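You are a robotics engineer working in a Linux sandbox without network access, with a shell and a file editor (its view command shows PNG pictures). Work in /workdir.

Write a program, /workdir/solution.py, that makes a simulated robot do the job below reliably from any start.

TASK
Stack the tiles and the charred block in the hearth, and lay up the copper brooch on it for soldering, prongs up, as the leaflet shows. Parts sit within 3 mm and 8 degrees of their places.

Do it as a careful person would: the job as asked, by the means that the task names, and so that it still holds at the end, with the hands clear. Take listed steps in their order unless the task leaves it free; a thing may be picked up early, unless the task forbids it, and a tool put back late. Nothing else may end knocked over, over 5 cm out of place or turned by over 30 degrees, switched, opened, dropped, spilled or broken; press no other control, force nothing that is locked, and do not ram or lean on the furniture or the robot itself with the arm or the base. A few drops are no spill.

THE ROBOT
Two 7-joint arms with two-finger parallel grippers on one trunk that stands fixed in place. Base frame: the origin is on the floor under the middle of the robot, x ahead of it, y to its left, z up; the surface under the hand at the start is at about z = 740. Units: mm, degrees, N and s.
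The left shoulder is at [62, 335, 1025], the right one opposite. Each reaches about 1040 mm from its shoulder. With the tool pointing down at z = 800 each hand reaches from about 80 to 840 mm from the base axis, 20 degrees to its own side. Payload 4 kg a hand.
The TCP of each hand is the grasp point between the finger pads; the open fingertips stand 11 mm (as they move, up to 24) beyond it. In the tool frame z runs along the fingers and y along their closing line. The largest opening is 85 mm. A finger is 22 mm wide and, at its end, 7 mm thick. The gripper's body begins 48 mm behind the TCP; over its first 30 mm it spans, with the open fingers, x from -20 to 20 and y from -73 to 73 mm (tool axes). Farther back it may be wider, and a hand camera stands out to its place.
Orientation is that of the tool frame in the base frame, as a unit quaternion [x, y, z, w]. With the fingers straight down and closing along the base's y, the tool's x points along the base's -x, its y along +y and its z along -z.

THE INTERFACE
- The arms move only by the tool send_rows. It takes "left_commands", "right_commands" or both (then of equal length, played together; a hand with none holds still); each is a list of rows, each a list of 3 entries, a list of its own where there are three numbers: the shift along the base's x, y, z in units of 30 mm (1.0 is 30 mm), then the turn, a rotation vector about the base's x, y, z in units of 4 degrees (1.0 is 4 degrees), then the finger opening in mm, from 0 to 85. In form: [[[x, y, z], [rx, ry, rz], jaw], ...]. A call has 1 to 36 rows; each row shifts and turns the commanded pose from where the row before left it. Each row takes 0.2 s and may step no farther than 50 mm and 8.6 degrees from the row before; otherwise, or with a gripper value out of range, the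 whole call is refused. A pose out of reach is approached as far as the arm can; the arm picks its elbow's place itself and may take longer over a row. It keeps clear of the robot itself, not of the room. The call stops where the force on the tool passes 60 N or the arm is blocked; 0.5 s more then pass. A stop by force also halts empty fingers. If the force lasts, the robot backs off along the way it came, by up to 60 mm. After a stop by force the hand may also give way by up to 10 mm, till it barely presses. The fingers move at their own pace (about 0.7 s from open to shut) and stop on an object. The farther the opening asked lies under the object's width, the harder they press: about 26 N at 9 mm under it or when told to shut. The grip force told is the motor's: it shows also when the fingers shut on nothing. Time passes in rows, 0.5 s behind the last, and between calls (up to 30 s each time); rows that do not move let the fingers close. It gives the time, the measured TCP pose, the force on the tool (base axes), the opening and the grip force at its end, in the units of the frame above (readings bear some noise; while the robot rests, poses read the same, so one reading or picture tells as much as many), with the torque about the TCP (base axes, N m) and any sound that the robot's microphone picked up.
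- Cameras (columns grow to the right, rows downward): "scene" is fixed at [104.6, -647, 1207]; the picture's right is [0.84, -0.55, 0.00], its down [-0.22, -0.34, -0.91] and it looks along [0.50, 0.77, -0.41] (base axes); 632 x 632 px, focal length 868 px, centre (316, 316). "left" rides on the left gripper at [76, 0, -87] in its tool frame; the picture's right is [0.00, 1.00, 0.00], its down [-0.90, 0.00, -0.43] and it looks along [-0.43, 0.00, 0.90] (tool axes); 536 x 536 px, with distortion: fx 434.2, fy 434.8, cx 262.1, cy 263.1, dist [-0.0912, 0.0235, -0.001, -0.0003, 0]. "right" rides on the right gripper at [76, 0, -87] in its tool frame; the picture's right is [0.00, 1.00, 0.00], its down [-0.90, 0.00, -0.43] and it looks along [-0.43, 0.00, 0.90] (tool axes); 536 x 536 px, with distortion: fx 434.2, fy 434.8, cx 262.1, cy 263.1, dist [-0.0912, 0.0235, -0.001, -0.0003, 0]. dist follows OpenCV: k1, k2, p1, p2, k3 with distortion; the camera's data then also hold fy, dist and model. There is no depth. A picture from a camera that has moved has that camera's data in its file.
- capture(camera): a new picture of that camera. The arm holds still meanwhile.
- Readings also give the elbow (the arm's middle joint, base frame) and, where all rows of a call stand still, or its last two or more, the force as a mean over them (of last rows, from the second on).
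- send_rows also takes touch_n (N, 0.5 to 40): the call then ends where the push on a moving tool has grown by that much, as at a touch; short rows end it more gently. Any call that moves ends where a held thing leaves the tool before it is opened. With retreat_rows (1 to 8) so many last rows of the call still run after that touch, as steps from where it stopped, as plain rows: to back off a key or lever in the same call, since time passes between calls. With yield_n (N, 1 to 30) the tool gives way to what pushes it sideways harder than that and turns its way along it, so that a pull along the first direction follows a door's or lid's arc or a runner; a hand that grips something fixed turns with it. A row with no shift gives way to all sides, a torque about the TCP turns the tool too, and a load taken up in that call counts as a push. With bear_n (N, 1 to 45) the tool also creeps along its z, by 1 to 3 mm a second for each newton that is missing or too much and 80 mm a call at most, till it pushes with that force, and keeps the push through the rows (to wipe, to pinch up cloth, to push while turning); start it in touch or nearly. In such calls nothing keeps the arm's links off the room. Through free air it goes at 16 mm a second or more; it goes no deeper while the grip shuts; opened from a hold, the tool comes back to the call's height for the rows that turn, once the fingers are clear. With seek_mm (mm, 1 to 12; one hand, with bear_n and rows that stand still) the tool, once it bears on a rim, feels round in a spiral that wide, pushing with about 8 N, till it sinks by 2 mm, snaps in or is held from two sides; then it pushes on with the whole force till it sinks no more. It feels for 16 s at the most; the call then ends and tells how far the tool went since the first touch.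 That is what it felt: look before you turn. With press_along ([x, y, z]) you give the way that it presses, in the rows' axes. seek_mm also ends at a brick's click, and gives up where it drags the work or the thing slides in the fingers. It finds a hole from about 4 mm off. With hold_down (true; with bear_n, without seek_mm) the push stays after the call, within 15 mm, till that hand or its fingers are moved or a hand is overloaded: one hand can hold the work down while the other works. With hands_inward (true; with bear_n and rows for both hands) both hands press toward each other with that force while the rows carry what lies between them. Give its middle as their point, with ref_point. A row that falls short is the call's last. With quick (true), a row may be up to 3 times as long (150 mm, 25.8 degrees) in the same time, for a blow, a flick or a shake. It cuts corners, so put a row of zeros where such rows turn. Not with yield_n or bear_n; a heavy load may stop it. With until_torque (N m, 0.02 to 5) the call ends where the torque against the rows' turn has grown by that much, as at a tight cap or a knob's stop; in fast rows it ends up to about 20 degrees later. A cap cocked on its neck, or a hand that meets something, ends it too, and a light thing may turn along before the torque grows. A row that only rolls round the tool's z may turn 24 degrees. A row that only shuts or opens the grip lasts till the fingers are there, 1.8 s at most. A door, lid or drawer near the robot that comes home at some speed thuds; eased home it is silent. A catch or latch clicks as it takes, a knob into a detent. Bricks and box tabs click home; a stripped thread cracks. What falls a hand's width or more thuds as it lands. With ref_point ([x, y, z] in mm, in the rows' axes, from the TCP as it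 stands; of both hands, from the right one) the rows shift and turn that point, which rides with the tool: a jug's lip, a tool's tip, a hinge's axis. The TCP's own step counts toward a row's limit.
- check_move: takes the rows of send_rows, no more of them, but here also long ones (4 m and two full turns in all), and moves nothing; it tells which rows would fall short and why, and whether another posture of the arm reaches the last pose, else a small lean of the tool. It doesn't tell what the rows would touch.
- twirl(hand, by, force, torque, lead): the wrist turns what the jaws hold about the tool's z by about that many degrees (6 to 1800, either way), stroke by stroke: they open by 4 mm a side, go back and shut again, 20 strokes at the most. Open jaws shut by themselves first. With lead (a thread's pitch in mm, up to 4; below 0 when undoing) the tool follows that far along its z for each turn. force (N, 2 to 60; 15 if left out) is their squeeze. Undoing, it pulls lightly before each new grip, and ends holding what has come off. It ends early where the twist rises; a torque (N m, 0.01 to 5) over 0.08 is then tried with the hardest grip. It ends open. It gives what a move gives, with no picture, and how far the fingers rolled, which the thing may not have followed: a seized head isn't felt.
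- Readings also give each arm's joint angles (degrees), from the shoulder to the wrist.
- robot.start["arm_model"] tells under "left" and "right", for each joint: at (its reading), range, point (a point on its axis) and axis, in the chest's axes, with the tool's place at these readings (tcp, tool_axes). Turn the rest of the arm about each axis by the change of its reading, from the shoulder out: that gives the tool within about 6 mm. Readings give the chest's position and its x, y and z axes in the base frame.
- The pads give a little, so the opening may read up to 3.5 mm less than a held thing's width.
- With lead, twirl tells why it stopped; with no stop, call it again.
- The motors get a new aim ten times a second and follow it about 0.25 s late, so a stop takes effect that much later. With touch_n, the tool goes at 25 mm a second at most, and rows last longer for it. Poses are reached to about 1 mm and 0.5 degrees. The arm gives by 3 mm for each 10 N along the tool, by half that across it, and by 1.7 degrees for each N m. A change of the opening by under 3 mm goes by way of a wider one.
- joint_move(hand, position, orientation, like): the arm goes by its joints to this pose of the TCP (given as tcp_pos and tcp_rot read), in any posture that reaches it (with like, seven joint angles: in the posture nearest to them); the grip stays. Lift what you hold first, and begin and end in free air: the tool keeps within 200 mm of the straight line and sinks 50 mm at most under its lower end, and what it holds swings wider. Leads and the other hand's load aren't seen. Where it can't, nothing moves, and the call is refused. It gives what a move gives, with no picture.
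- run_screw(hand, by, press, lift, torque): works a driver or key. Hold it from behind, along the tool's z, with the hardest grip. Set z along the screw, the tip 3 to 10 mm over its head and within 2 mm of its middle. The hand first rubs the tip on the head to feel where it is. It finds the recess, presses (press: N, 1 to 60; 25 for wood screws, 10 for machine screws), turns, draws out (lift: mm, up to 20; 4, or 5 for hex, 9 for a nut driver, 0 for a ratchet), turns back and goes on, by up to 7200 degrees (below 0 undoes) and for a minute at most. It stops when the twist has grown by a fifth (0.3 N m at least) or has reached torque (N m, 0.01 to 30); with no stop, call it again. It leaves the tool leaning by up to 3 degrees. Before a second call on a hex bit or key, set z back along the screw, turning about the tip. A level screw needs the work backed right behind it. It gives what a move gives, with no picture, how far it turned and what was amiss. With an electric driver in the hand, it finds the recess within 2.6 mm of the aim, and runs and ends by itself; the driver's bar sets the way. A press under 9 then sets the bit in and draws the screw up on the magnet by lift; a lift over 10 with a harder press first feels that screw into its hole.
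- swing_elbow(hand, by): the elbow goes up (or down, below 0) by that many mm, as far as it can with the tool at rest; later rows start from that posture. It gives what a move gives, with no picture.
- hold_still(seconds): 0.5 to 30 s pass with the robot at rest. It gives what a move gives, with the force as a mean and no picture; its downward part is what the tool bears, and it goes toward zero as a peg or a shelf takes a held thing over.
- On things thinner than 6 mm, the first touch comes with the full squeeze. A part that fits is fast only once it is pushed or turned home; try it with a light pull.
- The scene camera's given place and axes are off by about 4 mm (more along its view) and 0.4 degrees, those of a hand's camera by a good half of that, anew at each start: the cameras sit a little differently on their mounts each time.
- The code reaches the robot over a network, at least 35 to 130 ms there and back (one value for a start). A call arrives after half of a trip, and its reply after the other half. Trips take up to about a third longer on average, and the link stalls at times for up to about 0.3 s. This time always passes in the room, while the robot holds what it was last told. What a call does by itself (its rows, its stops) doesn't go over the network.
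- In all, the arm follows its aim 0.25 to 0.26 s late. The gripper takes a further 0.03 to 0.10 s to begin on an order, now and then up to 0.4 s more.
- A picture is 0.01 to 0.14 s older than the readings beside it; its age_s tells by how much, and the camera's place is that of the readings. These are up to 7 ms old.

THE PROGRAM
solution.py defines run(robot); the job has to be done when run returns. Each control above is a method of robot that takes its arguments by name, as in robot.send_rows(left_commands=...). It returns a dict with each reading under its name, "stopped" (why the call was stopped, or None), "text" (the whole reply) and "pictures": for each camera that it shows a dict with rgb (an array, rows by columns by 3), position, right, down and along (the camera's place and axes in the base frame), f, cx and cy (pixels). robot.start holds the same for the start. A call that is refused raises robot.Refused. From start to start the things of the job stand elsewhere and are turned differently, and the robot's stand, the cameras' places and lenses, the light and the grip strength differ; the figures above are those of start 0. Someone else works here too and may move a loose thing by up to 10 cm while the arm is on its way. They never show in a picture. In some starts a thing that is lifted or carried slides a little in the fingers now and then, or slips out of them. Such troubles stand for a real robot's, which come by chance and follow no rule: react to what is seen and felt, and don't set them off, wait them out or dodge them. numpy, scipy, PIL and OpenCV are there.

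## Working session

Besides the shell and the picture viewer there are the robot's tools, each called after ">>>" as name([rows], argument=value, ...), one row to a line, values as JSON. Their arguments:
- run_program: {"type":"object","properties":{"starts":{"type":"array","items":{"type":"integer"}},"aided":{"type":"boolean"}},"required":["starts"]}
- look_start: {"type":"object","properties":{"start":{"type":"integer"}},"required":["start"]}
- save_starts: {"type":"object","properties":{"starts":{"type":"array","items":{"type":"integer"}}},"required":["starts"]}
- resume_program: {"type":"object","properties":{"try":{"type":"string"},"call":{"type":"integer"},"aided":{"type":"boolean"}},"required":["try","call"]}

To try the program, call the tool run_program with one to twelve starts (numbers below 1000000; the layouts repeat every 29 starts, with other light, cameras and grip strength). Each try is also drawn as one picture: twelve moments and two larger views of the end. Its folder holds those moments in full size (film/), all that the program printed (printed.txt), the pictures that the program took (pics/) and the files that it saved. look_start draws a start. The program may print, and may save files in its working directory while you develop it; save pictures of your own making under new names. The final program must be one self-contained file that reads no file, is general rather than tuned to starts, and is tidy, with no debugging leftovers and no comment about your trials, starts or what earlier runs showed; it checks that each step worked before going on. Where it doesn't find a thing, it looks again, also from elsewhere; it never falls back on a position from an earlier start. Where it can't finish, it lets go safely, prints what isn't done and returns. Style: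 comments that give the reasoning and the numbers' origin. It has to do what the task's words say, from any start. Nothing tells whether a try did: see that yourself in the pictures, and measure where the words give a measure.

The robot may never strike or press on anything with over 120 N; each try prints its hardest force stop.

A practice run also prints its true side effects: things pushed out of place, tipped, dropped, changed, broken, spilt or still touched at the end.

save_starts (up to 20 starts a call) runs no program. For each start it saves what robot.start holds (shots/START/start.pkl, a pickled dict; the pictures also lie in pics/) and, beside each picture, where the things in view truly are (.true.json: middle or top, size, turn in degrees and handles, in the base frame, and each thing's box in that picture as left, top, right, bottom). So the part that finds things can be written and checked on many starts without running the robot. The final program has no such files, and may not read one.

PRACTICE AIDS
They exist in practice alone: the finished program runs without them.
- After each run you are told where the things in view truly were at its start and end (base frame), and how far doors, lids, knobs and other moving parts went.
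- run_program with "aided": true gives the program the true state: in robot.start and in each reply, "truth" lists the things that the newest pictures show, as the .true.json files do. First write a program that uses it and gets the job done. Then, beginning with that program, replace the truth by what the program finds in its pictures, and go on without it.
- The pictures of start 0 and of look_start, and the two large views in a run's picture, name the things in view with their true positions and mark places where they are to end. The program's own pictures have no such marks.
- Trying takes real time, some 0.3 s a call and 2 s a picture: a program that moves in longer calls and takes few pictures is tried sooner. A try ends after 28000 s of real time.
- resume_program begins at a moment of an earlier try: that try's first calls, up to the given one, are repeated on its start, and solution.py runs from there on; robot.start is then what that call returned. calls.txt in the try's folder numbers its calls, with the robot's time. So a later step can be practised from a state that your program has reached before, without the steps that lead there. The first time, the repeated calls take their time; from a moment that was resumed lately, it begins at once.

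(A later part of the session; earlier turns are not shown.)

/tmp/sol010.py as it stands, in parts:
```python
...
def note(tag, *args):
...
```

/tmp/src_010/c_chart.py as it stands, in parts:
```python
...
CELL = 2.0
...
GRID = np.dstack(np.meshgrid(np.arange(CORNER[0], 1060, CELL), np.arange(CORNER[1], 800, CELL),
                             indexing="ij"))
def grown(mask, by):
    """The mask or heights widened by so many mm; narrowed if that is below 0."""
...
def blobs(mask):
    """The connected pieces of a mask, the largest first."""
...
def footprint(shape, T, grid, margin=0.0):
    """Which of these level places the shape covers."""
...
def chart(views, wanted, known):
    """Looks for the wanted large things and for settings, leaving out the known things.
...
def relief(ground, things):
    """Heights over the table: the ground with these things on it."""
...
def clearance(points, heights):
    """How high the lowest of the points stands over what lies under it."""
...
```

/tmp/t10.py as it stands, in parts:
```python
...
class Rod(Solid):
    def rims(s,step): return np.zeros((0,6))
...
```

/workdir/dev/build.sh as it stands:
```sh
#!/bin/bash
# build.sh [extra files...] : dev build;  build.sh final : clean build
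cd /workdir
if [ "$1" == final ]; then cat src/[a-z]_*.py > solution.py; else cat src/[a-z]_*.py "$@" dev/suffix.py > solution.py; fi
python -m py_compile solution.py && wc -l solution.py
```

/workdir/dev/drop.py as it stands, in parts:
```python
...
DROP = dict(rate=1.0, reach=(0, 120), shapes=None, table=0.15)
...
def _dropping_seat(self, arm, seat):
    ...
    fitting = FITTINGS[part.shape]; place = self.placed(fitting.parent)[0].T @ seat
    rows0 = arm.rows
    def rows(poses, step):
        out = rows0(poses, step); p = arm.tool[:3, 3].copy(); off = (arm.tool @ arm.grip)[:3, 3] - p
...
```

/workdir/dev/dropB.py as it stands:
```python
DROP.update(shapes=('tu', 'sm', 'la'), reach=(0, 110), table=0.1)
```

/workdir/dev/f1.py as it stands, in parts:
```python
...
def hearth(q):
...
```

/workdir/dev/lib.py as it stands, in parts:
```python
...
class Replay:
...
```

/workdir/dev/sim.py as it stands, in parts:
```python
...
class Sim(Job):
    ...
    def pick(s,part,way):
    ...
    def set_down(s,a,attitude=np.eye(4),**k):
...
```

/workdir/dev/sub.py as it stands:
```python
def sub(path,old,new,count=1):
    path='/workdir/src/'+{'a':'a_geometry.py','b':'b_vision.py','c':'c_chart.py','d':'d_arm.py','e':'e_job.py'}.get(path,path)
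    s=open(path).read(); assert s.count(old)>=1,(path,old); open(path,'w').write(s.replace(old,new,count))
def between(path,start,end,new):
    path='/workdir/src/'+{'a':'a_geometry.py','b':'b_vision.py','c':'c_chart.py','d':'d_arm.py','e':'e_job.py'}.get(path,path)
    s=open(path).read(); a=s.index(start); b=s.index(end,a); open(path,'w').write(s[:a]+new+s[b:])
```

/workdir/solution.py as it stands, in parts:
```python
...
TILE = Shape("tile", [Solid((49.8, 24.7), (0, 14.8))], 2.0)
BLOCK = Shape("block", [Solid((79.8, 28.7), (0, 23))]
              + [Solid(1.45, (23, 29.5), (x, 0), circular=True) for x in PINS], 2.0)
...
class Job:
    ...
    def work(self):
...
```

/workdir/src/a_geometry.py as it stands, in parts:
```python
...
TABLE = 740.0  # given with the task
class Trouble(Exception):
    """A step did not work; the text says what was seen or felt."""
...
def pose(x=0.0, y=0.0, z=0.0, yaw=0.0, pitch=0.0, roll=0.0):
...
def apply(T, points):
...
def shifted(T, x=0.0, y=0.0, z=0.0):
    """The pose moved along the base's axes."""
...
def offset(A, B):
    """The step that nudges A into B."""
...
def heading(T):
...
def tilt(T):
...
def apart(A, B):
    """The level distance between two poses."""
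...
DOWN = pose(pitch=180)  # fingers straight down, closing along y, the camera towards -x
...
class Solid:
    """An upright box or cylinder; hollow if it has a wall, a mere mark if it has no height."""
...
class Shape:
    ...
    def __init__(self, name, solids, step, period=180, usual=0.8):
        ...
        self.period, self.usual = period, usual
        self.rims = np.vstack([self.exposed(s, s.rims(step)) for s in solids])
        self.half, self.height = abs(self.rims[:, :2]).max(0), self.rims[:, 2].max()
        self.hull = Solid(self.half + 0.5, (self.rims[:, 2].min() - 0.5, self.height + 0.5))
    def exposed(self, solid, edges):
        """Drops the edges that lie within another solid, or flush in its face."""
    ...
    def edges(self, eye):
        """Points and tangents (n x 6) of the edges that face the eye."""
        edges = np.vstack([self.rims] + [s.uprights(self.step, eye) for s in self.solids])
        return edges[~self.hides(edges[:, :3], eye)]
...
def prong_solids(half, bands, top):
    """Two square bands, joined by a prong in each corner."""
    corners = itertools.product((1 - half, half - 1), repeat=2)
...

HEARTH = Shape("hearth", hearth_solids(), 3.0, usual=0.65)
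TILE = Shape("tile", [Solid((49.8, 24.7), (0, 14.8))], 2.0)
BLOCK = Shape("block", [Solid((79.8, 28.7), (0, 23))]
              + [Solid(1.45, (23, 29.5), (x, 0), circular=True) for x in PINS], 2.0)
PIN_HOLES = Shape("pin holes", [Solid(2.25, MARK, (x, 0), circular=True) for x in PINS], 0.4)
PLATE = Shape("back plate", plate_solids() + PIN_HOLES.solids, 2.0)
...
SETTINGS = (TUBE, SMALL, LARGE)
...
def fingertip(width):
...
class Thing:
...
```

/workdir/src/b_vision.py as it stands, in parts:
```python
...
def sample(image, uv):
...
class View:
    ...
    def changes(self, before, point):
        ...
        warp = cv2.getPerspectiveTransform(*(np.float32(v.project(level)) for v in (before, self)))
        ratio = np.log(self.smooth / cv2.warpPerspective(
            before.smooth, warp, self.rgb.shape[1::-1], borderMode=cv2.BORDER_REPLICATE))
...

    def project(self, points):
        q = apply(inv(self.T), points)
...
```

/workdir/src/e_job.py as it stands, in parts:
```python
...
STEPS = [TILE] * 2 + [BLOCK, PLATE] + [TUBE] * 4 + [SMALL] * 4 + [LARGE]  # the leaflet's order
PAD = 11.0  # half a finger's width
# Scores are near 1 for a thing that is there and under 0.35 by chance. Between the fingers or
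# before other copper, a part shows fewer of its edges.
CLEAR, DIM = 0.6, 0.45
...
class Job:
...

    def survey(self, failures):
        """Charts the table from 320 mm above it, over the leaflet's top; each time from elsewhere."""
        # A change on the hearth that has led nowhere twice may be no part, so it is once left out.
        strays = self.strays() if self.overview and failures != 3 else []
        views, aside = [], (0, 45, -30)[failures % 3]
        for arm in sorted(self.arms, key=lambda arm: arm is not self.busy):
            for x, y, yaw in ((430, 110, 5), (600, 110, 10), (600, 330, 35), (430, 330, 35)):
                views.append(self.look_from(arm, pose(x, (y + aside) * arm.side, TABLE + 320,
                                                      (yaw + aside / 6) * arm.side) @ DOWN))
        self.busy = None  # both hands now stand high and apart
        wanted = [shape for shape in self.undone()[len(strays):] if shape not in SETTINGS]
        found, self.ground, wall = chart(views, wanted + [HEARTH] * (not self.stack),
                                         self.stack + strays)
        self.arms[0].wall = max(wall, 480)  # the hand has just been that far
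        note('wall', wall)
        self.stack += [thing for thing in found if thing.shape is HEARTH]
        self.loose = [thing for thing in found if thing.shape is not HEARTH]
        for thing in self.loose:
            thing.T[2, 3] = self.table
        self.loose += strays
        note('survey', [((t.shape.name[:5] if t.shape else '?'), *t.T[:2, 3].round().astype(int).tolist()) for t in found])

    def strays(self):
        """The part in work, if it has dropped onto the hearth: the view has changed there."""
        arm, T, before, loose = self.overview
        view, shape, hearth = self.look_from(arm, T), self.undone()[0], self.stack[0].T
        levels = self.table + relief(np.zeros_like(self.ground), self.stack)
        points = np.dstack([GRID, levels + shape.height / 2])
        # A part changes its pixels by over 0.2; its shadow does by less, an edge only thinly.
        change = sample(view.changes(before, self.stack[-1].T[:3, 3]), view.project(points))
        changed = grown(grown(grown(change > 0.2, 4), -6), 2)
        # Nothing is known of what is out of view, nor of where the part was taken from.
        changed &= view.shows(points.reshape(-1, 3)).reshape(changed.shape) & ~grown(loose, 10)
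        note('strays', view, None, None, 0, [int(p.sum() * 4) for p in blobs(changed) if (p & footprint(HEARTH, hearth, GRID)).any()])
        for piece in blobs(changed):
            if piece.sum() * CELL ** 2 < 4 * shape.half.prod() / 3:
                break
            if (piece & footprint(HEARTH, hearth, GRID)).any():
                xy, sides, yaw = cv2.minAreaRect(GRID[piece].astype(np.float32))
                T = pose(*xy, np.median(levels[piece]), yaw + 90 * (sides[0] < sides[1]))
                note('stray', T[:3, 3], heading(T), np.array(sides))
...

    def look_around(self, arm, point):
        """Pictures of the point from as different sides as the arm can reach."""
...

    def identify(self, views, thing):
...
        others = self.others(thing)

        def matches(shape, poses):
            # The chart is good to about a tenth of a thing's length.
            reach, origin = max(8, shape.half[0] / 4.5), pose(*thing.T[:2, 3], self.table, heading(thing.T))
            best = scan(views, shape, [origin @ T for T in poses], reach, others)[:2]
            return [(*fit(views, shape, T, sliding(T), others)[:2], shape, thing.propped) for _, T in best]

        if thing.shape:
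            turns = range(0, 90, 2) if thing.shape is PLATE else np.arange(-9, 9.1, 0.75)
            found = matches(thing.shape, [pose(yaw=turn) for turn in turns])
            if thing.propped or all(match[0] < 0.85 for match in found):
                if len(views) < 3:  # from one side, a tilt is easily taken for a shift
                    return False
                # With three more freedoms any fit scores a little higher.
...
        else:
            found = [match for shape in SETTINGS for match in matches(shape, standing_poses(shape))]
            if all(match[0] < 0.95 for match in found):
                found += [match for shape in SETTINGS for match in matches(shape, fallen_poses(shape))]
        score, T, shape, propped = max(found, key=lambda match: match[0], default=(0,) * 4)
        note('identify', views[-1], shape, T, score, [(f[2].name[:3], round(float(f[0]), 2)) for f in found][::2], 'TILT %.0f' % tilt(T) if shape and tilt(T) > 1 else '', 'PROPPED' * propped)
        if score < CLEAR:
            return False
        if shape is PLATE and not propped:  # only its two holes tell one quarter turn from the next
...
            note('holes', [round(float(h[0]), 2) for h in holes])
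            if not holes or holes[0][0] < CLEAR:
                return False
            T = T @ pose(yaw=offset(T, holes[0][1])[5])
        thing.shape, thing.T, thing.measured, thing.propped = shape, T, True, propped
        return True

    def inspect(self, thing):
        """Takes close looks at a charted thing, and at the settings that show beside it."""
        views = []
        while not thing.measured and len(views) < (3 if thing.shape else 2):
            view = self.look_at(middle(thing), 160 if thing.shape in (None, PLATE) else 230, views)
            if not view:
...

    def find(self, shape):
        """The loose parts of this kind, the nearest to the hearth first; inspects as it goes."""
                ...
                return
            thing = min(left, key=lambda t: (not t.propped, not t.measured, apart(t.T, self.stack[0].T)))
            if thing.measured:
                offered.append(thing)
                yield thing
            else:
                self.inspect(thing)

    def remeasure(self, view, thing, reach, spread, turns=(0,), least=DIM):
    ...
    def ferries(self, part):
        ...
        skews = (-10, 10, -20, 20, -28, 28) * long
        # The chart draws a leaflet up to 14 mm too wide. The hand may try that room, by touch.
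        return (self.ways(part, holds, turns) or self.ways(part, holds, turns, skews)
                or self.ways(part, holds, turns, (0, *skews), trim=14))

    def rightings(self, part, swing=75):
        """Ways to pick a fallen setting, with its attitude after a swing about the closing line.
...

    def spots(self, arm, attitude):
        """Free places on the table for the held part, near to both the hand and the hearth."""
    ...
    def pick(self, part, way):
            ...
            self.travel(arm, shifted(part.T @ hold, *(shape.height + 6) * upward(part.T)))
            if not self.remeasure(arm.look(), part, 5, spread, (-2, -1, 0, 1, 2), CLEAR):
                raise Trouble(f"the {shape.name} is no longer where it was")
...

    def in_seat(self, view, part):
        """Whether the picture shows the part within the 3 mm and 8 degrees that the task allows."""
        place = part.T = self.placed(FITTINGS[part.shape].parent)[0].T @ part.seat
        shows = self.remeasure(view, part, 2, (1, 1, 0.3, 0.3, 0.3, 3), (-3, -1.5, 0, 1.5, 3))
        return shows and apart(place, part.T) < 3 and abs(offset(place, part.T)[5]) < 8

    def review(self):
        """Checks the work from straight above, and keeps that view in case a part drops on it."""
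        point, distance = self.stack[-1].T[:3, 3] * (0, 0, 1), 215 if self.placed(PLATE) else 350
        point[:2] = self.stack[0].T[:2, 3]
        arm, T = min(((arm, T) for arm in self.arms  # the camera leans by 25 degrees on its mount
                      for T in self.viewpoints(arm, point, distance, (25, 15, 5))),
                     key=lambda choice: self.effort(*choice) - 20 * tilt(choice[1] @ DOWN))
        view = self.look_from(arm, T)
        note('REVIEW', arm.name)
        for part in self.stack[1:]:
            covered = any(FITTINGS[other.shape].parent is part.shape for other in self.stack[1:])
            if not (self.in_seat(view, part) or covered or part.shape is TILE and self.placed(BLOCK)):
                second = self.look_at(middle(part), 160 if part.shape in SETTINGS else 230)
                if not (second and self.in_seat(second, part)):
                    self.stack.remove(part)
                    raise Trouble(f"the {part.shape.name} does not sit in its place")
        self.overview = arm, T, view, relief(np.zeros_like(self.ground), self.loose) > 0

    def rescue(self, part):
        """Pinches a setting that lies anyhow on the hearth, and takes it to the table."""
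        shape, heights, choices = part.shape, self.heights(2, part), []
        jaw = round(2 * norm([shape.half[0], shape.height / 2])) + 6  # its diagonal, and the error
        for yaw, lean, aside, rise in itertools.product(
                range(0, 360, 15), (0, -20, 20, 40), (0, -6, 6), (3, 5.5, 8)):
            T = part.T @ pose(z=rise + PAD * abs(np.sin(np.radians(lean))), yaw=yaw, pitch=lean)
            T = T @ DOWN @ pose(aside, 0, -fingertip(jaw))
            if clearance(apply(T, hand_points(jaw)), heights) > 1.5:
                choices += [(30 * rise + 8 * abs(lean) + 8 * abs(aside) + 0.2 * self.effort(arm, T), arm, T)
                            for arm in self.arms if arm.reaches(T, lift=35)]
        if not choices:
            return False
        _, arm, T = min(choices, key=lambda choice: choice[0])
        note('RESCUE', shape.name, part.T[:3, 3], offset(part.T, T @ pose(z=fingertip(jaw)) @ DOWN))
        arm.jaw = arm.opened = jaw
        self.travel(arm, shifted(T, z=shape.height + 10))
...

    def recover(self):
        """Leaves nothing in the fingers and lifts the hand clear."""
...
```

```bash
cd /workdir; cat > /tmp/ed.py <<'E'
exec(open('/workdir/dev/sub.py').read())
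sub('a','''        self.rims = np.vstack([self.exposed(s, s.rims(step)) for s in solids])
''','''        self.rims = np.vstack([s.rims(step) for s in solids])
        # The ends of a thin rod are too small to show.
        self.lines = np.vstack([self.exposed(s, s.rims(step)) for s in solids if max(s.half) > 1])
''')
sub('a','np.vstack([self.rims] + [s.uprights','np.vstack([self.lines] + [s.uprights')
between('a','    """Two square bands, joined','\n\nHEARTH = ','''    """Two square bands, joined by a prong in each corner and a strut in each side."""
    corners = itertools.product((1 - half, half - 1), repeat=2)
    sides = (half - 0.75) * np.r_[np.eye(2), -np.eye(2)]
    return ([Solid(half, band, wall=0.92) for band in bands]
            + [Solid(0.95, (0, top), corner, circular=True) for corner in corners]
            + [Solid(0.75, (bands[0][1], bands[1][0]), side, circular=True) for side in sides])
''')
between('b','        ratio = np.log(self.smooth /','    def project','''        now, earlier = np.log(self.smooth), np.log(cv2.warpPerspective(
            before.smooth, warp, self.rgb.shape[1::-1], borderMode=cv2.BORDER_REPLICATE))
        earlier += np.median(now - earlier, axis=(0, 1))
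        # What lies higher or lower than the point is still off by a few pixels.
        return np.min([cv2.GaussianBlur(norm(now - np.roll(earlier, shift, (0, 1)), axis=2), (0, 0), 2)
                       for shift in itertools.product(range(-3, 4), repeat=2)], axis=0)

''')
E
python /tmp/ed.py; timeout 100 python /tmp/t6.py 013_start10 "(248,349,435,462,570,709,856,883)"
```

```text
[101, 193, 248, 322, 349, 435, 462, 570, 597, 709, 797, 856, 883, 940]
```

View /workdir/view/a.png

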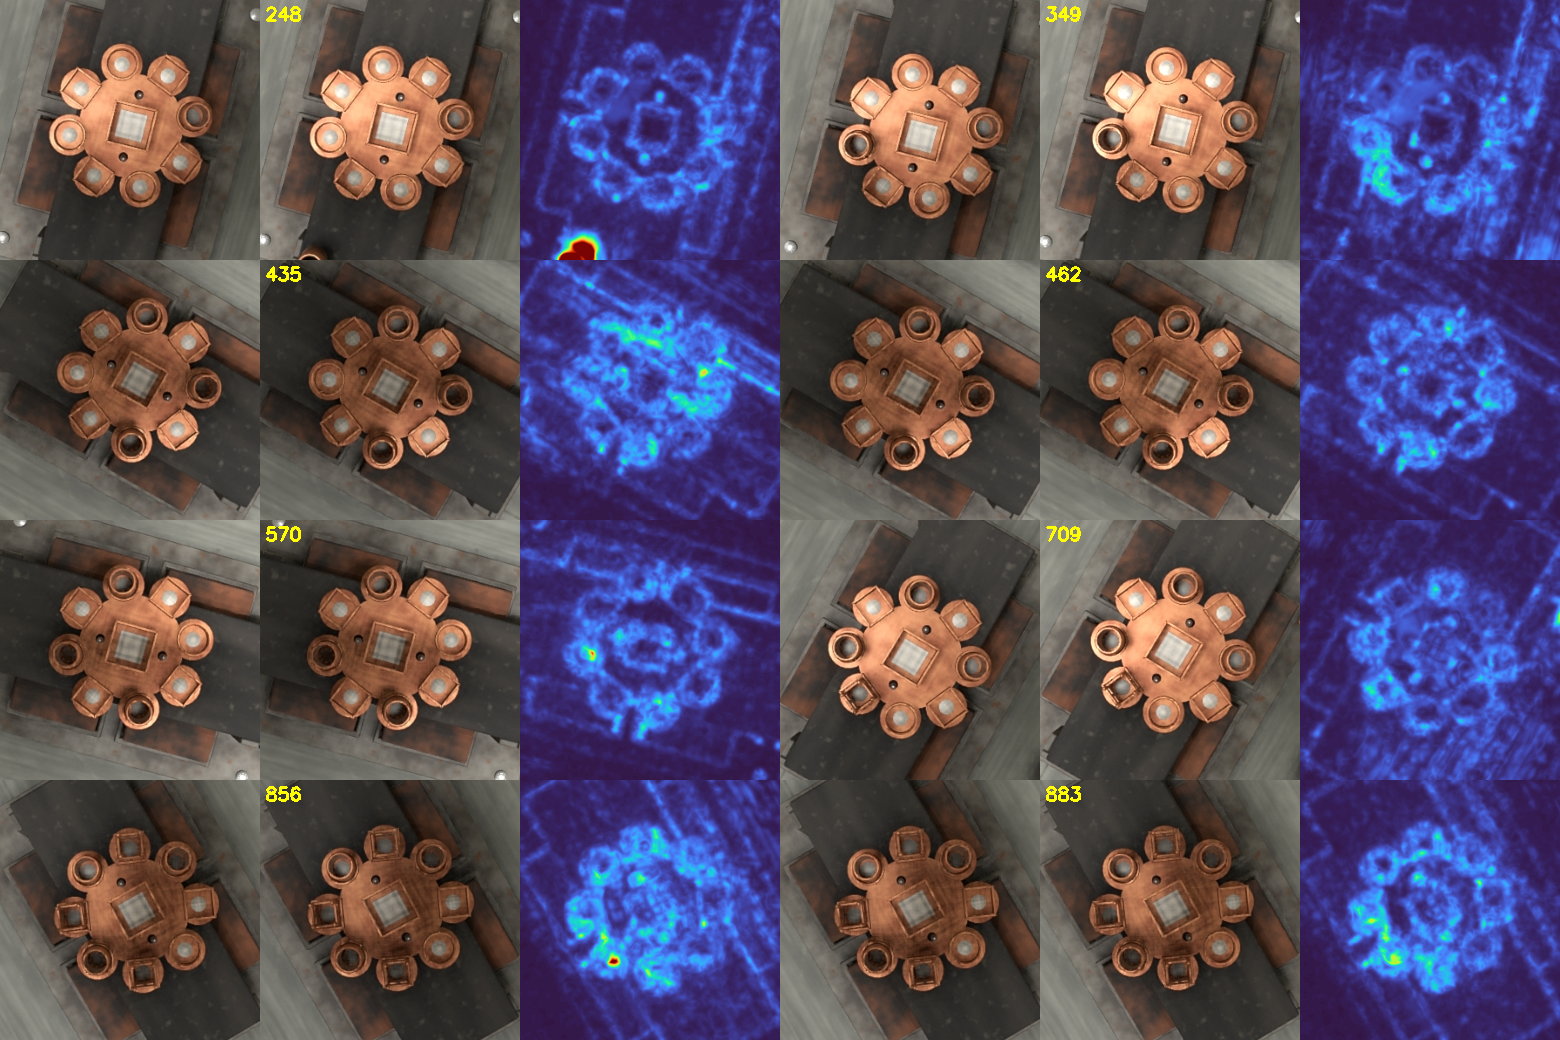

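```bash
cd /workdir; cat > /tmp/ed.py <<'E'
exec(open('/workdir/dev/sub.py').read())
between('e','    def survey(self','    def look_around','''    def survey(self, failures):
        """Charts the table from 320 mm up, over the leaflet's top; each time from elsewhere."""
        change, stray = self.stray() if self.overview else (0, None)
        views, aside = [], (0, 45, -30)[failures % 3]
        for arm in sorted(self.arms, key=lambda arm: arm is not self.busy):
            for x, y, yaw in ((430, 110, 5), (600, 110, 10), (600, 330, 35), (430, 330, 35)):
                views.append(self.look_from(arm, pose(x, (y + aside) * arm.side, TABLE + 320,
                                                      (yaw + aside / 6) * arm.side) @ DOWN))
        self.busy = None  # both hands now stand high and apart
        # Light and shade alone change the view by up to 0.2. A change that has twice led nowhere
        # may be no part, so it is once left out.
        strays = [stray] * (change > 0.25 and failures != 3)
        wanted = [shape for shape in self.undone()[len(strays):] if shape not in SETTINGS]
        found, self.ground, wall = chart(views, wanted + [HEARTH] * (not self.stack),
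                                         self.stack + strays)
        self.arms[0].wall = max(wall, 480)  # the hand has just been that far
        note('wall', wall)
        self.stack += [thing for thing in found if thing.shape is HEARTH]
        self.loose = [thing for thing in found if thing.shape is not HEARTH]
        for thing in self.loose:
            thing.T[2, 3] = self.table
        # Copper on copper shows less: if a part is missing, a fainter change is worth a look.
        missing = len(self.loose) < len(self.undone()) and change > 0.12 and failures != 3
        self.loose += [stray] if missing else strays
        note('survey', len(self.loose), len(self.undone()), [((t.shape.name[:5] if t.shape else '?'), *t.T[:2, 3].round().astype(int).tolist()) for t in found])

    def stray(self):
        """How much the view of the hearth has changed, and the part if it has dropped there."""
        arm, T, before, loose = self.overview
        view, shape = self.look_from(arm, T), self.undone()[0]
        levels = self.table + relief(np.zeros_like(self.ground), self.stack)
        points = np.dstack([GRID, levels + shape.height / 2])
        change = sample(view.changes(before, self.stack[-1].T[:3, 3]), view.project(points))
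        # Nothing is known of what is out of view, nor of where the part was taken from.
        change *= view.shows(points.reshape(-1, 3)).reshape(change.shape) & ~grown(loose, 10)
        near = cv2.GaussianBlur(change, (0, 0), shape.half[1] / 2 / CELL)
        near *= footprint(HEARTH, self.stack[0].T, GRID, 6)
        # A large part is outlined where its shadow ends, a setting by its strongest change.
        changed = near >= 0.8 * near.max() if shape in SETTINGS else grown(grown(change > 0.2, 4), -4)
        piece = max(blobs(changed), key=lambda piece: near[piece].max(), default=None)
        if piece is None:
            return 0, None
        xy, sides, yaw = cv2.minAreaRect(GRID[piece].astype(np.float32))
        T = pose(*xy, np.median(levels[piece]), yaw + 90 * (sides[0] < sides[1]))
        note('stray', view, shape, T, near.max(), np.array(sides))
        return float(near.max()), Thing(None if shape in SETTINGS else shape, T, propped=True)

''')
between('e','    def identify(self','    def find(self','''    def identify(self, views, thing):
        """Tells a charted thing's kind and exact pose from close pictures, if it can."""
        others = self.others(thing)
        origin = pose(*thing.T[:3, 3], heading(thing.T))

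        def matches(shape, poses):
            # The chart is good to about a tenth of a thing's length.
            best = scan(views, shape, [origin @ T for T in poses], max(8, shape.half[0] / 4.5),
                        others, np.eye(3)[:2 + thing.propped])
            return [(*fit(views, shape, T, FREE if thing.propped else sliding(T), others)[:2],
                     shape, thing.propped) for _, T in best[:2]]

        if thing.propped and len(views) < 3:  # from one side, a tilt is easily taken for a shift
            return False
        if thing.shape:
            turns = range(0, 90, 2) if thing.shape is PLATE else np.arange(-9, 9.1, 0.75)
            found = matches(thing.shape, [pose(yaw=turn) for turn in turns])
            if len(views) == 3:
                # With three more freedoms any fit scores a little higher.
                found += [(score - 0.05, T, thing.shape, True) for score, T in self.tumbled(views, thing)]
        else:
            found = [match for shape in SETTINGS for match in matches(shape, standing_poses(shape))]
            if all(match[0] < 0.95 for match in found):
                found += [match for shape in SETTINGS for match in matches(shape, fallen_poses(shape))]
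        score, T, shape, propped = max(found, key=lambda match: match[0], default=(0,) * 4)
        note('identify', views[-1], shape, T, score, len(views), [(f[2].name[:3], round(float(f[0]), 2)) for f in found][::2], 'TILT %.0f' % tilt(T) if shape and tilt(T) > 1 else '', 'PROPPED' * propped)
        # A wrong kind or attitude can look good from one side, but not from three.
        if score < (0.85, 0.75, CLEAR)[len(views) - 1]:
            return False
        if shape is PLATE and not propped:  # only its two holes tell one quarter turn from the next
            holes = scan(views, PIN_HOLES, turned([T], (0, 90)), 0.4, [Thing(PLATE, T)])
            note('holes', [round(float(h[0]), 2) for h in holes])
            if not holes or holes[0][0] < CLEAR:
                return False
            T = T @ pose(yaw=offset(T, holes[0][1])[5])
        thing.shape, thing.T, thing.measured, thing.propped = shape, T, True, propped
        return True

    def inspect(self, thing):
        """Takes close looks at a charted thing, and at the settings that show beside it."""
        views = []
        while not thing.measured and len(views) < 3:
            view = self.look_at(middle(thing), 160 if thing.shape in (None, PLATE) else 230, views)
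            if not view:
                return
            views.append(view)
            self.identify(views, thing)
        for other in [other for other in self.loose if other.shape is None and thing.measured]:
            around = other.T[:3, 3] + 25 * np.r_[np.eye(3), -np.eye(3)[:2]]
            if thing.shape not in SETTINGS and footprint(thing.shape, thing.T, other.T[:2, 3], 5):
                self.loose.remove(other)  # the chart took an end of this part for a setting
            elif (norm(other.T[:3, 3] - view.T[:3, 3]) < 210
                  and view.shows(around, self.others()).all()):
                self.identify([view], other)

''')
sub('e','''            thing = min(left, key=lambda t: (not t.propped, not t.measured, apart(t.T, self.stack[0].T)))
            if thing.measured:
                offered.append(thing)
                yield thing
            else:
                self.inspect(thing)
''','''            thing = min(left, key=lambda t: (not t.measured, apart(t.T, self.stack[0].T)))
            if thing.measured:
                offered.append(thing)
                yield thing
                continue
            self.inspect(thing)
            if not thing.measured:  # whatever it is, it stays in the way
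                self.loose.remove(thing)
                self.ground = relief(self.ground, [thing])
''')
between('e','    def rightings(self','    def spots(self','''    def rightings(self, part):
        """Ways to pick a fallen setting, with its attitude after a swing about the closing line.

        The hand leans by over 30 degrees before and after; the part tips the last 15 by itself.
        """
        shape, found = part.shape, []
        reserve = middle(part)[2] - apply(part.T, shape.rims[:, :3])[:, 2].min() - 1.8
        for turn, lean in itertools.product(range(0, 360, 90), (-35, -28, 40, 45, 50)):
            T = part.T @ pose(yaw=turn)
            frame = pose(*middle(part), np.degrees(np.arctan2(-T[0, 1], T[1, 1])))
            attitude = pose(pitch=-75 * np.sign(lean)) @ inv(frame) @ T
            rise = abs(attitude[2, 2]) if shape is TUBE else attitude[2, 2] - T[2, 2]
            if abs(T[2, 1]) > 0.2 or rise < 0.5:
                continue
            # The part's middle lies 1.5 mm within the pads' end, as far from their lower corner
            # as the table allows: then their other corner hangs least low after the swing.
            angle = np.radians(lean)
            inward = min(PAD, (reserve - 1.5 * np.cos(angle)) / abs(np.sin(angle)))
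            hold = inv(T) @ frame @ pose(pitch=lean) @ DOWN @ pose(
                np.sign(lean) * (PAD - inward), 0, 1.5 - fingertip(FITTINGS[shape].width))
            found += [(way.cost - 15 * lean, way, attitude)
                      for way in self.ways(part, [hold], [turn])]
        return [choice[1:] for choice in sorted(found, key=lambda choice: choice[0])]

    def pinches(self, part, jaw, trim):
        """The ways to pinch a setting anyhow, as (cost, arm, tool pose)."""
        heights, found = self.heights(2, part, trim), []
        # The fingers must close over all that is known, so that they can only take this part.
        hand = np.vstack([hand_points(width) for width in (jaw, jaw // 2 + 3, 6)])
        for yaw, lean, aside, depth in itertools.product(
                range(0, 360, 15), (0, -20, 20, -35, 35, 50), (0, -4, 4, -8, 8), (3, 1, -1, -3)):
            T = pose(*middle(part), yaw, lean) @ DOWN @ pose(aside, 0, depth - fingertip(jaw))
            # A hold across two faces is steadier than one across two corners.
            across = np.ptp(apply(part.T, part.shape.rims[:, :3]) @ T[:3, 1]) * part.measured
            cost = 8 * abs(lean) + 12 * abs(aside) - 70 * depth + 40 * across
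            arms = [arm for arm in self.arms if arm.reaches(T, lift=35)]
            if arms and clearance(apply(T, hand), heights) > 1.5:
                found += [(cost + 0.2 * self.effort(arm, T), arm, T) for arm in arms]
        return found

''')
between('e','    def in_seat(self','    def recover(self','''    def in_seat(self, view, part):
        """Whether the picture shows the part within the 3 mm and 8 degrees that the task allows."""
        place = part.T = self.placed(FITTINGS[part.shape].parent)[0].T @ part.seat
        shows = self.remeasure(view, part, 2, (1, 1, 0.3, 0.3, 0.3, 3), (-3, -1.5, 0, 1.5, 3))
        return shows and apart(place, part.T) < 3 and abs(offset(place, part.T)[5]) < 8

    def review(self):
        """Checks the work, and keeps a view from straight above in case a part drops on it."""
        point = np.r_[self.stack[0].T[:2, 3], self.stack[-1].T[2, 3]]
        close, views = bool(self.placed(PLATE)), []
        # From straight above an empty collar looks like a setting, so these views are slanted.
        doubts = [part for part in self.stack[1:] if part.shape in SETTINGS + (self.stack[-1].shape,)]
        while doubts and len(views) < 3:
            views.append(self.look_at(point, 175 if close else 260, views))
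            doubts = [part for part in doubts if not self.in_seat(views[-1], part)]
        note('REVIEW', len(views))
        if doubts:
            self.stack = [part for part in self.stack if part not in doubts]
            raise Trouble(f"the {doubts[0].shape.name} does not sit in its place")
        arm, T = min(((arm, T) for arm in self.arms  # the camera leans by 25 degrees on its mount
                      for T in self.viewpoints(arm, point, 215 if close else 350, (25, 15, 5))),
                     key=lambda choice: self.effort(*choice) - 20 * tilt(choice[1] @ DOWN))
        loose = relief(np.zeros_like(self.ground), self.loose) > 0
        self.overview = arm, T, self.look_from(arm, T), loose

    def rescue(self, part):
        """Pinches a setting that allows no better hold, and takes it to a free place."""
        shape = part.shape
        jaw = round(2 * norm([shape.half[0], shape.height / 2])) + 6  # its diagonal, and the error
        choices = self.pinches(part, jaw, 0) or self.pinches(part, jaw, LEAFLET_MARGIN)
        if not choices:
            return False
        _, arm, T = min(choices, key=lambda choice: choice[0])
        note('RESCUE', shape.name, part.measured, middle(part), 'yaw lean', heading(T @ DOWN), tilt(T @ DOWN), apply(inv(T @ pose(z=fingertip(jaw))), middle(part)))
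        arm.jaw = arm.opened = jaw
        self.travel(arm, shifted(T, z=shape.height + 10))
        note('over', arm.look(), shape, part.T, 0)
        if arm.move(T, step=1.5, touch_n=2):
            if arm.tool[2, 3] > T[2, 3] + 3:
                raise Trouble(f"the fingers touch something on their way down to the {shape.name}")
            arm.move(shifted(arm.tool, z=1.2))
        arm.set_jaw(FITTINGS[shape].width - 9)
        note('closed', arm.width, offset(T, arm.tool))
        if arm.width < FITTINGS[shape].width - 4:
            raise Trouble(f"the fingers shut to {arm.width:.1f} mm on the {shape.name}")
        arm.held, arm.grip = part, inv(arm.tool) @ part.T
        self.set_down(arm, inv(pose(*middle(part))) @ part.T)
        return True

    def handle(self, part):
        """Takes the part to its seat, or else to where that can be done; tells if it could."""
        if tilt(part.T) < 5 and (route := self.route(part)):
            way, seat = route
            self.pick(part, way)
            self.seat(way.arm, seat)
            return True
        choices = self.rightings(part) if fallen(part) else [
            (way, np.eye(4)) for way in self.ferries(part)]
        for way, attitude in choices[:1]:
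            self.pick(part, way)
            self.set_down(way.arm, attitude)
        return bool(choices) or (part.shape in SETTINGS and self.rescue(part))

    def retrieve(self, stray, shape):
        """Takes a dropped part off the hearth."""
        self.inspect(stray)
        if stray.shape is None:  # it leans on something, so it has to be pinched unmeasured
            stray.shape = shape
            stray.T = shifted(stray.T, z=shape.half[0] - shape.height / 2)
            return self.rescue(stray)
        return stray.measured and stray.shape is shape and self.handle(stray)

    def advance(self, shape):
        """One move toward the next step of the leaflet."""
        for stray in [thing for thing in self.loose if thing.propped][:1]:
            if self.retrieve(stray, shape):
                return
            raise Trouble(f"neither hand can get at the dropped {shape.name}")
        found = False
        for part in self.find(shape):
            found = True
            if self.handle(part):
                return
        raise Trouble(f"neither hand can get at the {shape.name}" if found else
                      f"no {shape.name} was found")

''')
sub('e','''        # The chart draws a leaflet up to 14 mm too wide. The hand may try that room, by touch.
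''','')
sub('e','trim=14))','LEAFLET_MARGIN))')
sub('e',"PAD = 11.0  # half a finger's width\n","PAD = 11.0  # half a finger's width\nLEAFLET_MARGIN = 14  # the chart draws a leaflet this much too wide: room to be tried by touch\n")
sub('e','spread, (-2, -1, 0, 1, 2), CLEAR)','spread, (-2, -1, 0, 1, 2), DIM if fallen(part) else CLEAR)')
E
python /tmp/ed.py
python - <<'E'
s=open('/workdir/dev/drop.py').read()
s=s.replace("    rows0 = arm.rows\n","""    if self.rng.random() < DROP.get('rest', 0):
        off = self.rng.uniform(-14, 14, 2); note('TESTDROP at rest', part.shape.name, off)
        self.travel(arm, shifted(place, *off, fitting.rim + 24) @ inv(arm.grip))
        arm.set_jaw(fitting.width + 14); arm.held = None
        raise Trouble('test drop')
    rows0 = arm.rows
""")
open('/workdir/dev/drop.py','w').write(s)
E
echo "DROP.update(shapes=('tu', 'sm', 'la'), reach=(20, 130), table=0.1, rest=0.4)" > dev/dropB.py
cat dev/sim.py | head -60
```

```text
exec(open('/workdir/dev/lib.py').read())
QUIET=True
SH={s.name:s for s in(TILE,BLOCK,PLATE,TUBE,SMALL,LARGE)}
class Fake:
    class Refused(Exception): pass
    start=shot(0)
def ground(w):
    hx,hy=w['h']; x,y=GRID[...,0],GRID[...,1]
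    lo,hi=w['span']; 
    if hi-lo<400: lo,hi=(hi-420,hi) if lo-hy>-150 else (lo,lo+420)
    leaf=((x>w['foot'])&(y>lo)&(y<hi))|((x>hx+178)&(y<hy-485))
    h=1.6*CELL*np.cumsum(grown(leaf,4),axis=0)
    for jy in(365,-360): h=np.maximum(h,55*(np.hypot(x-hx-300,y-hy-jy)<36))
    h=np.maximum(h,12*((x>hx-115)&(x<hx+150)&(y<hy-385)&(y>hy-540)))
    h=np.maximum(h,55*((x>hx-130)&(x<hx+120)&(y<hy-560)))
    for n,T in w['things']:
        if T[0,3]<hx+150: h[(np.hypot(x-T[0,3],y-T[1,3])<35)&(h<20)]=0
    return h.astype(np.float32)
class Sim(Job):
    def __init__(s,w):
        Job.__init__(s,Fake()); s.w=w; s.log=[]; s.worst=0; s.high=0
        s.ground=ground(w); s.arms[0].wall=w['h'][1]+578
        s.stack=[Thing(HEARTH,pose(*w['h'],740,90),True)]; s.loose=[Thing(SH[n],T.copy(),True) for n,T in w['things']]
        for a in s.arms:
            a.reading=dict(a.reading); a.move=lambda *p,a=a,**k:s.mv(a,p)
    def mv(s,a,poses):
        for T in poses: s.worst=max(s.worst,norm(a.stretch(T))); s.high=max(s.high,T[2,3]-740 if a.held else 0)
        T=poses[-1]; a.reading[a.name+'_tcp_pos']=T[:3,3]; a.reading[a.name+'_tcp_rot']=Rotation.from_matrix(T[:3,:3]).as_quat(); a.reading[a.name+'_width']=max(a.jaw,FITTINGS[a.held.shape].width if a.held else 0)
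    def pick(s,part,way):
        a=way.arm
        if not any(s.viewpoints(b,middle(part),160 if part.shape in SETTINGS+(PLATE,) else 230) for b in s.arms): s.log.append('NOVIEW')
        part.T=part.T@pose(yaw=way.turn); hold=pose(yaw=way.skew)@way.hold; a.jaw=a.opened=opening(part.shape,way.skew)
        s.travel(a,shifted(part.T@hold,z=part.shape.height+6)); a.held=part; a.jaw=FITTINGS[part.shape].width-9; a.move(part.T@hold); a.grip=inv(hold); s.way=way; s.lean=tilt(a.tool@DOWN)
    def seat(s,a,seat):
        part=a.held; f=FITTINGS[part.shape]; T=s.placed(f.parent)[0].T@seat
        s.travel(a,shifted(T,z=f.rim+24)@inv(a.grip)); part.T=T; a.held=None; s.loose.remove(part); s.stack.append(part)
        s.log.append(part.shape.name[:2]+a.name[0].upper()+('%.0f'%s.lean if s.lean>1 else ''))
    def set_down(s,a,attitude=np.eye(4),**k):
        part=a.held; part.T=a.tool@a.grip; place=s.spot(a,attitude,**k); s.travel(a,shifted(place,z=38)@inv(a.grip)); part.T=pose(*place[:2,3],740,heading(place)); a.held=None
        s.log.append('(%s%s%.0f%s)'%(part.shape.name[:2],a.name[0].upper(),s.lean,'s%d'%s.way.skew if s.way.skew else ''))
    def go(s):
        try:
            for _ in range(40):
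                if not s.undone(): return 'ok'
                s.advance(s.undone()[0])
            return 'LOOP'
        except Trouble as t: return 'FAIL '+str(t)
worlds=pickle.load(open('/workdir/dev/worlds.pkl','rb'))
if __name__=='__main__':
    for i in map(int,sys.argv[1:]):
        t=time.time(); s=Sim(worlds[i]); r=s.go(); print(i,r,' '.join(s.log),'| %.0f %.0f %.0fs'%(s.worst,s.high,time.time()-t),flush=True)
```

```bash
cd /workdir; cat > /tmp/ed.py <<'E'
exec(open('/workdir/dev/sub.py').read())
between('e','        if stray.shape is None:  # it leans','    def advance','''        if stray.measured and stray.shape is shape:
            return self.handle(stray)
        if stray.shape is None:  # it leans on something, so it has to be pinched unmeasured
            stray.shape = shape
            stray.T = shifted(stray.T, z=shape.half[0] - shape.height / 2)
        return shape in SETTINGS and self.rescue(stray)

''')
sub('e','origin = pose(*thing.T[:3, 3], heading(thing.T))','origin = pose(*thing.T[:2, 3], thing.T[2, 3] if thing.propped else self.table, heading(thing.T))')
sub('e','''        for thing in self.loose:
            thing.T[2, 3] = self.table
''','')
E
python /tmp/ed.py; sed -i "s/a.reading\[a.name+'_tcp_pos'\]=T\[:3,3\];/a.reading[a.name+'_tcp_pos']=T[:3,3]; a.reading[a.name+'_joint angles']=[0]*6+[175-a.twist(T)];/" dev/sim.py; timeout 200 python dev/sim.py 1 6 11 18; dev/build.sh dev/note.py dev/drop.py dev/dropB.py
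```

```text
1 ok (tiL40s20) tiL tiL (blL20s20) blL baL tuL tuR15 tuL tuL5 smL15 smL smL15 smR15 laR15 | 726 114 1s
6 ok tiL tiL blL baR tuL tuL tuL tuL smL5 smL smL smR5 laR | 724 112 1s
11 ok tiL tiL blL baR tuR tuR tuR tuR smR smR smR smR10 laR10 | 725 114 1s
18 ok tiL tiL blL (baR30) baR15 tuR5 tuR5 tuL tuL smL smL smL smR5 laR10 | 725 143 1s
1624 solution.py
```

>>> run_program(starts=[6,11])

```text
start 6: the program ran to its end; ended at 348 s after 196 calls; force stops 0; side effects: none; picture: runs/014_start6/film.png
truly, at the start (base frame, mm): clay hearth tile middle [412.0, 332.0, 747.0], turned -36.0 degrees; clay hearth tile middle [679.0, 400.0, 747.0], turned 117.0 degrees; pinned charred block middle [635.0, 280.0, 755.0], turned 161.0 degrees; brooch back plate middle [717.0, -45.0, 745.0], turned 36.0 degrees; round tube setting middle [456.0, 190.0, 747.0], turned -32.0 degrees; small prong setting middle [562.0, -104.0, 749.0], turned -167.0 degrees; round tube setting middle [732.0, 120.0, 747.0], turned -114.0 degrees; small prong setting middle [493.0, 27.0, 749.0], turned 10.0 degrees; round tube setting middle [579.0, -162.0, 747.0], turned -3.0 degrees; small prong setting middle [722.0, 38.0, 749.0], turned 169.0 degrees; round tube setting middle [363.0, -66.0, 747.0], turned 175.0 degrees; small prong setting middle [780.0, -153.0, 749.0], turned 167.0 degrees; large prong setting middle [481.0, -56.0, 753.0], turned 32.0 degrees; link plate middle [520.0, -345.0, 744.0], turned -96.0 degrees; link plate middle [605.0, -336.0, 744.0], turned -85.0 degrees; long pendant plate middle [562.0, -434.0, 745.0], turned -86.0 degrees
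truly, at the end (base frame, mm): clay hearth tile middle [611.0, 104.0, 751.0], turned -90.0 degrees; clay hearth tile middle [611.0, 37.0, 751.0], turned 90.0 degrees; pinned charred block middle [610.0, 71.0, 774.0], turned 90.0 degrees; brooch back plate middle [609.0, 71.0, 788.0], turned 90.0 degrees; round tube setting middle [456.0, 190.0, 747.0], turned -32.0 degrees; small prong setting middle [562.0, -104.0, 749.0], turned -167.0 degrees; round tube setting middle [709.0, 117.0, 747.0], turned -114.0 degrees; small prong setting middle [493.0, 27.0, 749.0], turned 10.0 degrees; round tube setting middle [579.0, -162.0, 747.0], turned -3.0 degrees; small prong setting middle [722.0, 38.0, 749.0], turned 169.0 degrees; round tube setting middle [363.0, -66.0, 747.0], turned 175.0 degrees; small prong setting middle [780.0, -153.0, 749.0], turned 167.0 degrees; large prong setting middle [481.0, -56.0, 753.0], turned 32.0 degrees; link plate middle [520.0, -345.0, 744.0], turned -96.0 degrees; long pendant plate middle [562.0, -434.0, 745.0], turned -86.0 degrees; link plate middle [605.0, -336.0, 744.0], turned -85.0 degrees
Looking again, since test drop.
Traceback (most recent call last):
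  File "solution.py", line 1620, in run
    _run(LOG)
    ~~~~^^^^^
  File "solution.py", line 1533, in run
    Job(robot).work()
    ~~~~~~~~~~~~~~~^^
  File "solution.py", line 1507, in work
    self.survey(failures)
    ~~~~~~~~~~~^^^^^^^^^^
  File "solution.py", line 968, in survey
    found, self.ground, wall = chart(views, wanted + [HEARTH] * (not self.stack),
                               ~~~~~^^^^^^^^^^^^^^^^^^^^^^^^^^^^^^^^^^^^^^^^^^^^^
  File "solution.py", line 531, in chart
    seen, masks = zip(*(colours(view, known) for view in views))
                  ~~~^^^^^^^^^^^^^^^^^^^^^^^^^^^^^^^^^^^^^^^^^^^
  File "solution.py", line 531, in <genexpr>
    seen, masks = zip(*(colours(view, known) for view in views))
                        ~~~~~~~^^^^^^^^^^^^^
  File "solution.py", line 493, in colours
    seen = grown(view.shows(points.reshape(-1, 3), others).reshape(GRID.shape[:2]), -4)
                 ~~~~~~~~~~^^^^^^^^^^^^^^^^^^^^^^^^^^^^^^^
  File "solution.py", line 350, in shows
    seen[seen] = ~thing.shape.hides(apply(local, points[seen]), apply(local, self.T[:3, 3]))
                  ^^^^^^^^^^^^^^^^^
AttributeError: 'NoneType' object has no attribute 'hides'

calls 196 pictures 62 cpu 48

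start 11: the program ran to its end; ended at 298 s after 185 calls; force stops 0; side effects: none; picture: runs/014_start11/film.png
truly, at the start (base frame, mm): clay hearth tile middle [406.0, -23.0, 747.0], turned 106.0 degrees; clay hearth tile middle [587.0, 166.0, 747.0], turned 14.0 degrees; pinned charred block middle [712.0, 245.0, 755.0], turned -82.0 degrees; brooch back plate middle [625.0, -220.0, 745.0], turned -175.0 degrees; round tube setting middle [422.0, -293.0, 747.0], turned 38.0 degrees; small prong setting middle [527.0, -194.0, 749.0], turned -135.0 degrees; round tube setting middle [710.0, -106.0, 747.0], turned 135.0 degrees; small prong setting middle [440.0, -233.0, 749.0], turned 146.0 degrees; round tube setting middle [686.0, -345.0, 747.0], turned -162.0 degrees; small prong setting middle [542.0, -337.0, 749.0], turned -80.0 degrees; round tube setting middle [498.0, -242.0, 747.0], turned -66.0 degrees; small prong setting middle [821.0, -278.0, 749.0], turned 109.0 degrees; large prong setting middle [727.0, 16.0, 753.0], turned 81.0 degrees; link plate middle [520.0, -445.0, 744.0], turned -96.0 degrees; link plate middle [605.0, -436.0, 744.0], turned -85.0 degrees; long pendant plate middle [562.0, -534.0, 745.0], turned -86.0 degrees
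truly, at the end (base frame, mm): clay hearth tile middle [611.0, -63.0, 751.0], turned 90.0 degrees; clay hearth tile middle [609.0, 3.0, 751.0], turned 90.0 degrees; pinned charred block middle [610.0, -29.0, 774.0], turned -90.0 degrees; brooch back plate middle [610.0, -29.0, 788.0], turned -90.0 degrees; round tube setting middle [422.0, -293.0, 747.0], turned 38.0 degrees; small prong setting middle [527.0, -194.0, 749.0], turned -135.0 degrees; round tube setting middle [685.0, -85.0, 747.0], turned 131.0 degrees; small prong setting middle [440.0, -233.0, 749.0], turned 146.0 degrees; round tube setting middle [686.0, -345.0, 747.0], turned -162.0 degrees; small prong setting middle [542.0, -337.0, 749.0], turned -80.0 degrees; round tube setting middle [498.0, -242.0, 747.0], turned -66.0 degrees; small prong setting middle [821.0, -278.0, 749.0], turned 109.0 degrees; large prong setting middle [727.0, 16.0, 753.0], turned 81.0 degrees; link plate middle [520.0, -445.0, 744.0], turned -96.0 degrees; link plate middle [605.0, -436.0, 744.0], turned -85.0 degrees; long pendant plate middle [562.0, -534.0, 745.0], turned -86.0 degrees
Looking again, since test drop.
Traceback (most recent call last):
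  File "solution.py", line 1620, in run
    _run(LOG)
    ~~~~^^^^^
  File "solution.py", line 1533, in run
    Job(robot).work()
    ~~~~~~~~~~~~~~~^^
  File "solution.py", line 1507, in work
    self.survey(failures)
    ~~~~~~~~~~~^^^^^^^^^^
  File "solution.py", line 968, in survey
    found, self.ground, wall = chart(views, wanted + [HEARTH] * (not self.stack),
                               ~~~~~^^^^^^^^^^^^^^^^^^^^^^^^^^^^^^^^^^^^^^^^^^^^^
  File "solution.py", line 531, in chart
    seen, masks = zip(*(colours(view, known) for view in views))
                  ~~~^^^^^^^^^^^^^^^^^^^^^^^^^^^^^^^^^^^^^^^^^^^
  File "solution.py", line 531, in <genexpr>
    seen, masks = zip(*(colours(view, known) for view in views))
                        ~~~~~~~^^^^^^^^^^^^^
  File "solution.py", line 493, in colours
    seen = grown(view.shows(points.reshape(-1, 3), others).reshape(GRID.shape[:2]), -4)
                 ~~~~~~~~~~^^^^^^^^^^^^^^^^^^^^^^^^^^^^^^^
  File "solution.py", line 350, in shows
    seen[seen] = ~thing.shape.hides(apply(local, points[seen]), apply(local, self.T[:3, 3]))
                  ^^^^^^^^^^^^^^^^^
AttributeError: 'NoneType' object has no attribute 'hides'

calls 185 pictures 60 cpu 33
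```

```bash
cd /workdir; cat > /tmp/ed.py <<'E'
exec(open('/workdir/dev/sub.py').read())
sub('e','Thing(None if shape in SETTINGS else shape, T, propped=True)','Thing(shape, T, propped=True)')
sub('e','''        if thing.shape:
            turns = range(0, 90, 2)''','''        if thing.shape in (TILE, BLOCK, PLATE):
            turns = range(0, 90, 2)''')
sub('e','''            found = [match for shape in SETTINGS for match in matches(shape, standing_poses(shape))]
            if all(match[0] < 0.95 for match in found):
                found += [match for shape in SETTINGS for match in matches(shape, fallen_poses(shape))]
''','''            kinds = [thing.shape] if thing.shape else SETTINGS
            found = [match for shape in kinds for match in matches(shape, standing_poses(shape))]
            if all(match[0] < 0.95 for match in found):
                found += [match for shape in kinds for match in matches(shape, fallen_poses(shape))]
''')
sub('e','160 if thing.shape in (None, PLATE) else 230','230 if thing.shape in (TILE, BLOCK) else 160')
between('e','    def retrieve(self','        found = False','''    def advance(self, shape):
        """One move toward the next step of the leaflet."""
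        for stray in [thing for thing in self.loose if thing.propped and not thing.measured]:
            self.inspect(stray)
            if stray.measured and self.handle(stray):
                return
            if shape in SETTINGS and not stray.measured:  # it leans on something, about so high
                stray.T = shifted(stray.T, z=shape.half[0] - shape.height / 2)
                if self.rescue(stray):
                    return
            raise Trouble(f"neither hand can get at the dropped {shape.name}")
''')
E
python /tmp/ed.py; timeout 200 python dev/sim.py 1; dev/build.sh dev/note.py dev/drop.py dev/dropB.py; python - <<'E'
exec(open('/workdir/dev/lib.py').read())
import io,contextlib
src=open('/workdir/solution.py').read().split('# ======================= development only')[0]
g={'QUIET':True}; exec(src,g); r=Replay('014_start11'); g['LOG']=r; job=g['Job'](r)
try: job.work()
except End as e: print(e,[(t.shape and t.shape.name,t.propped) for t in job.loose])
E
```

```text
1 ok (tiL40s20) tiL tiL (blL20s20) blL baL tuL tuR15 tuL tuL5 smL15 smL smL15 smR15 laR15 | 726 114 1s
1620 solution.py
Looking again, since test drop.
call 185: send_rows vs None [(None, False), (None, False), (None, False), (None, False), (None, False), (None, False), (None, False), (None, False), ('tube setting', True)]
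```

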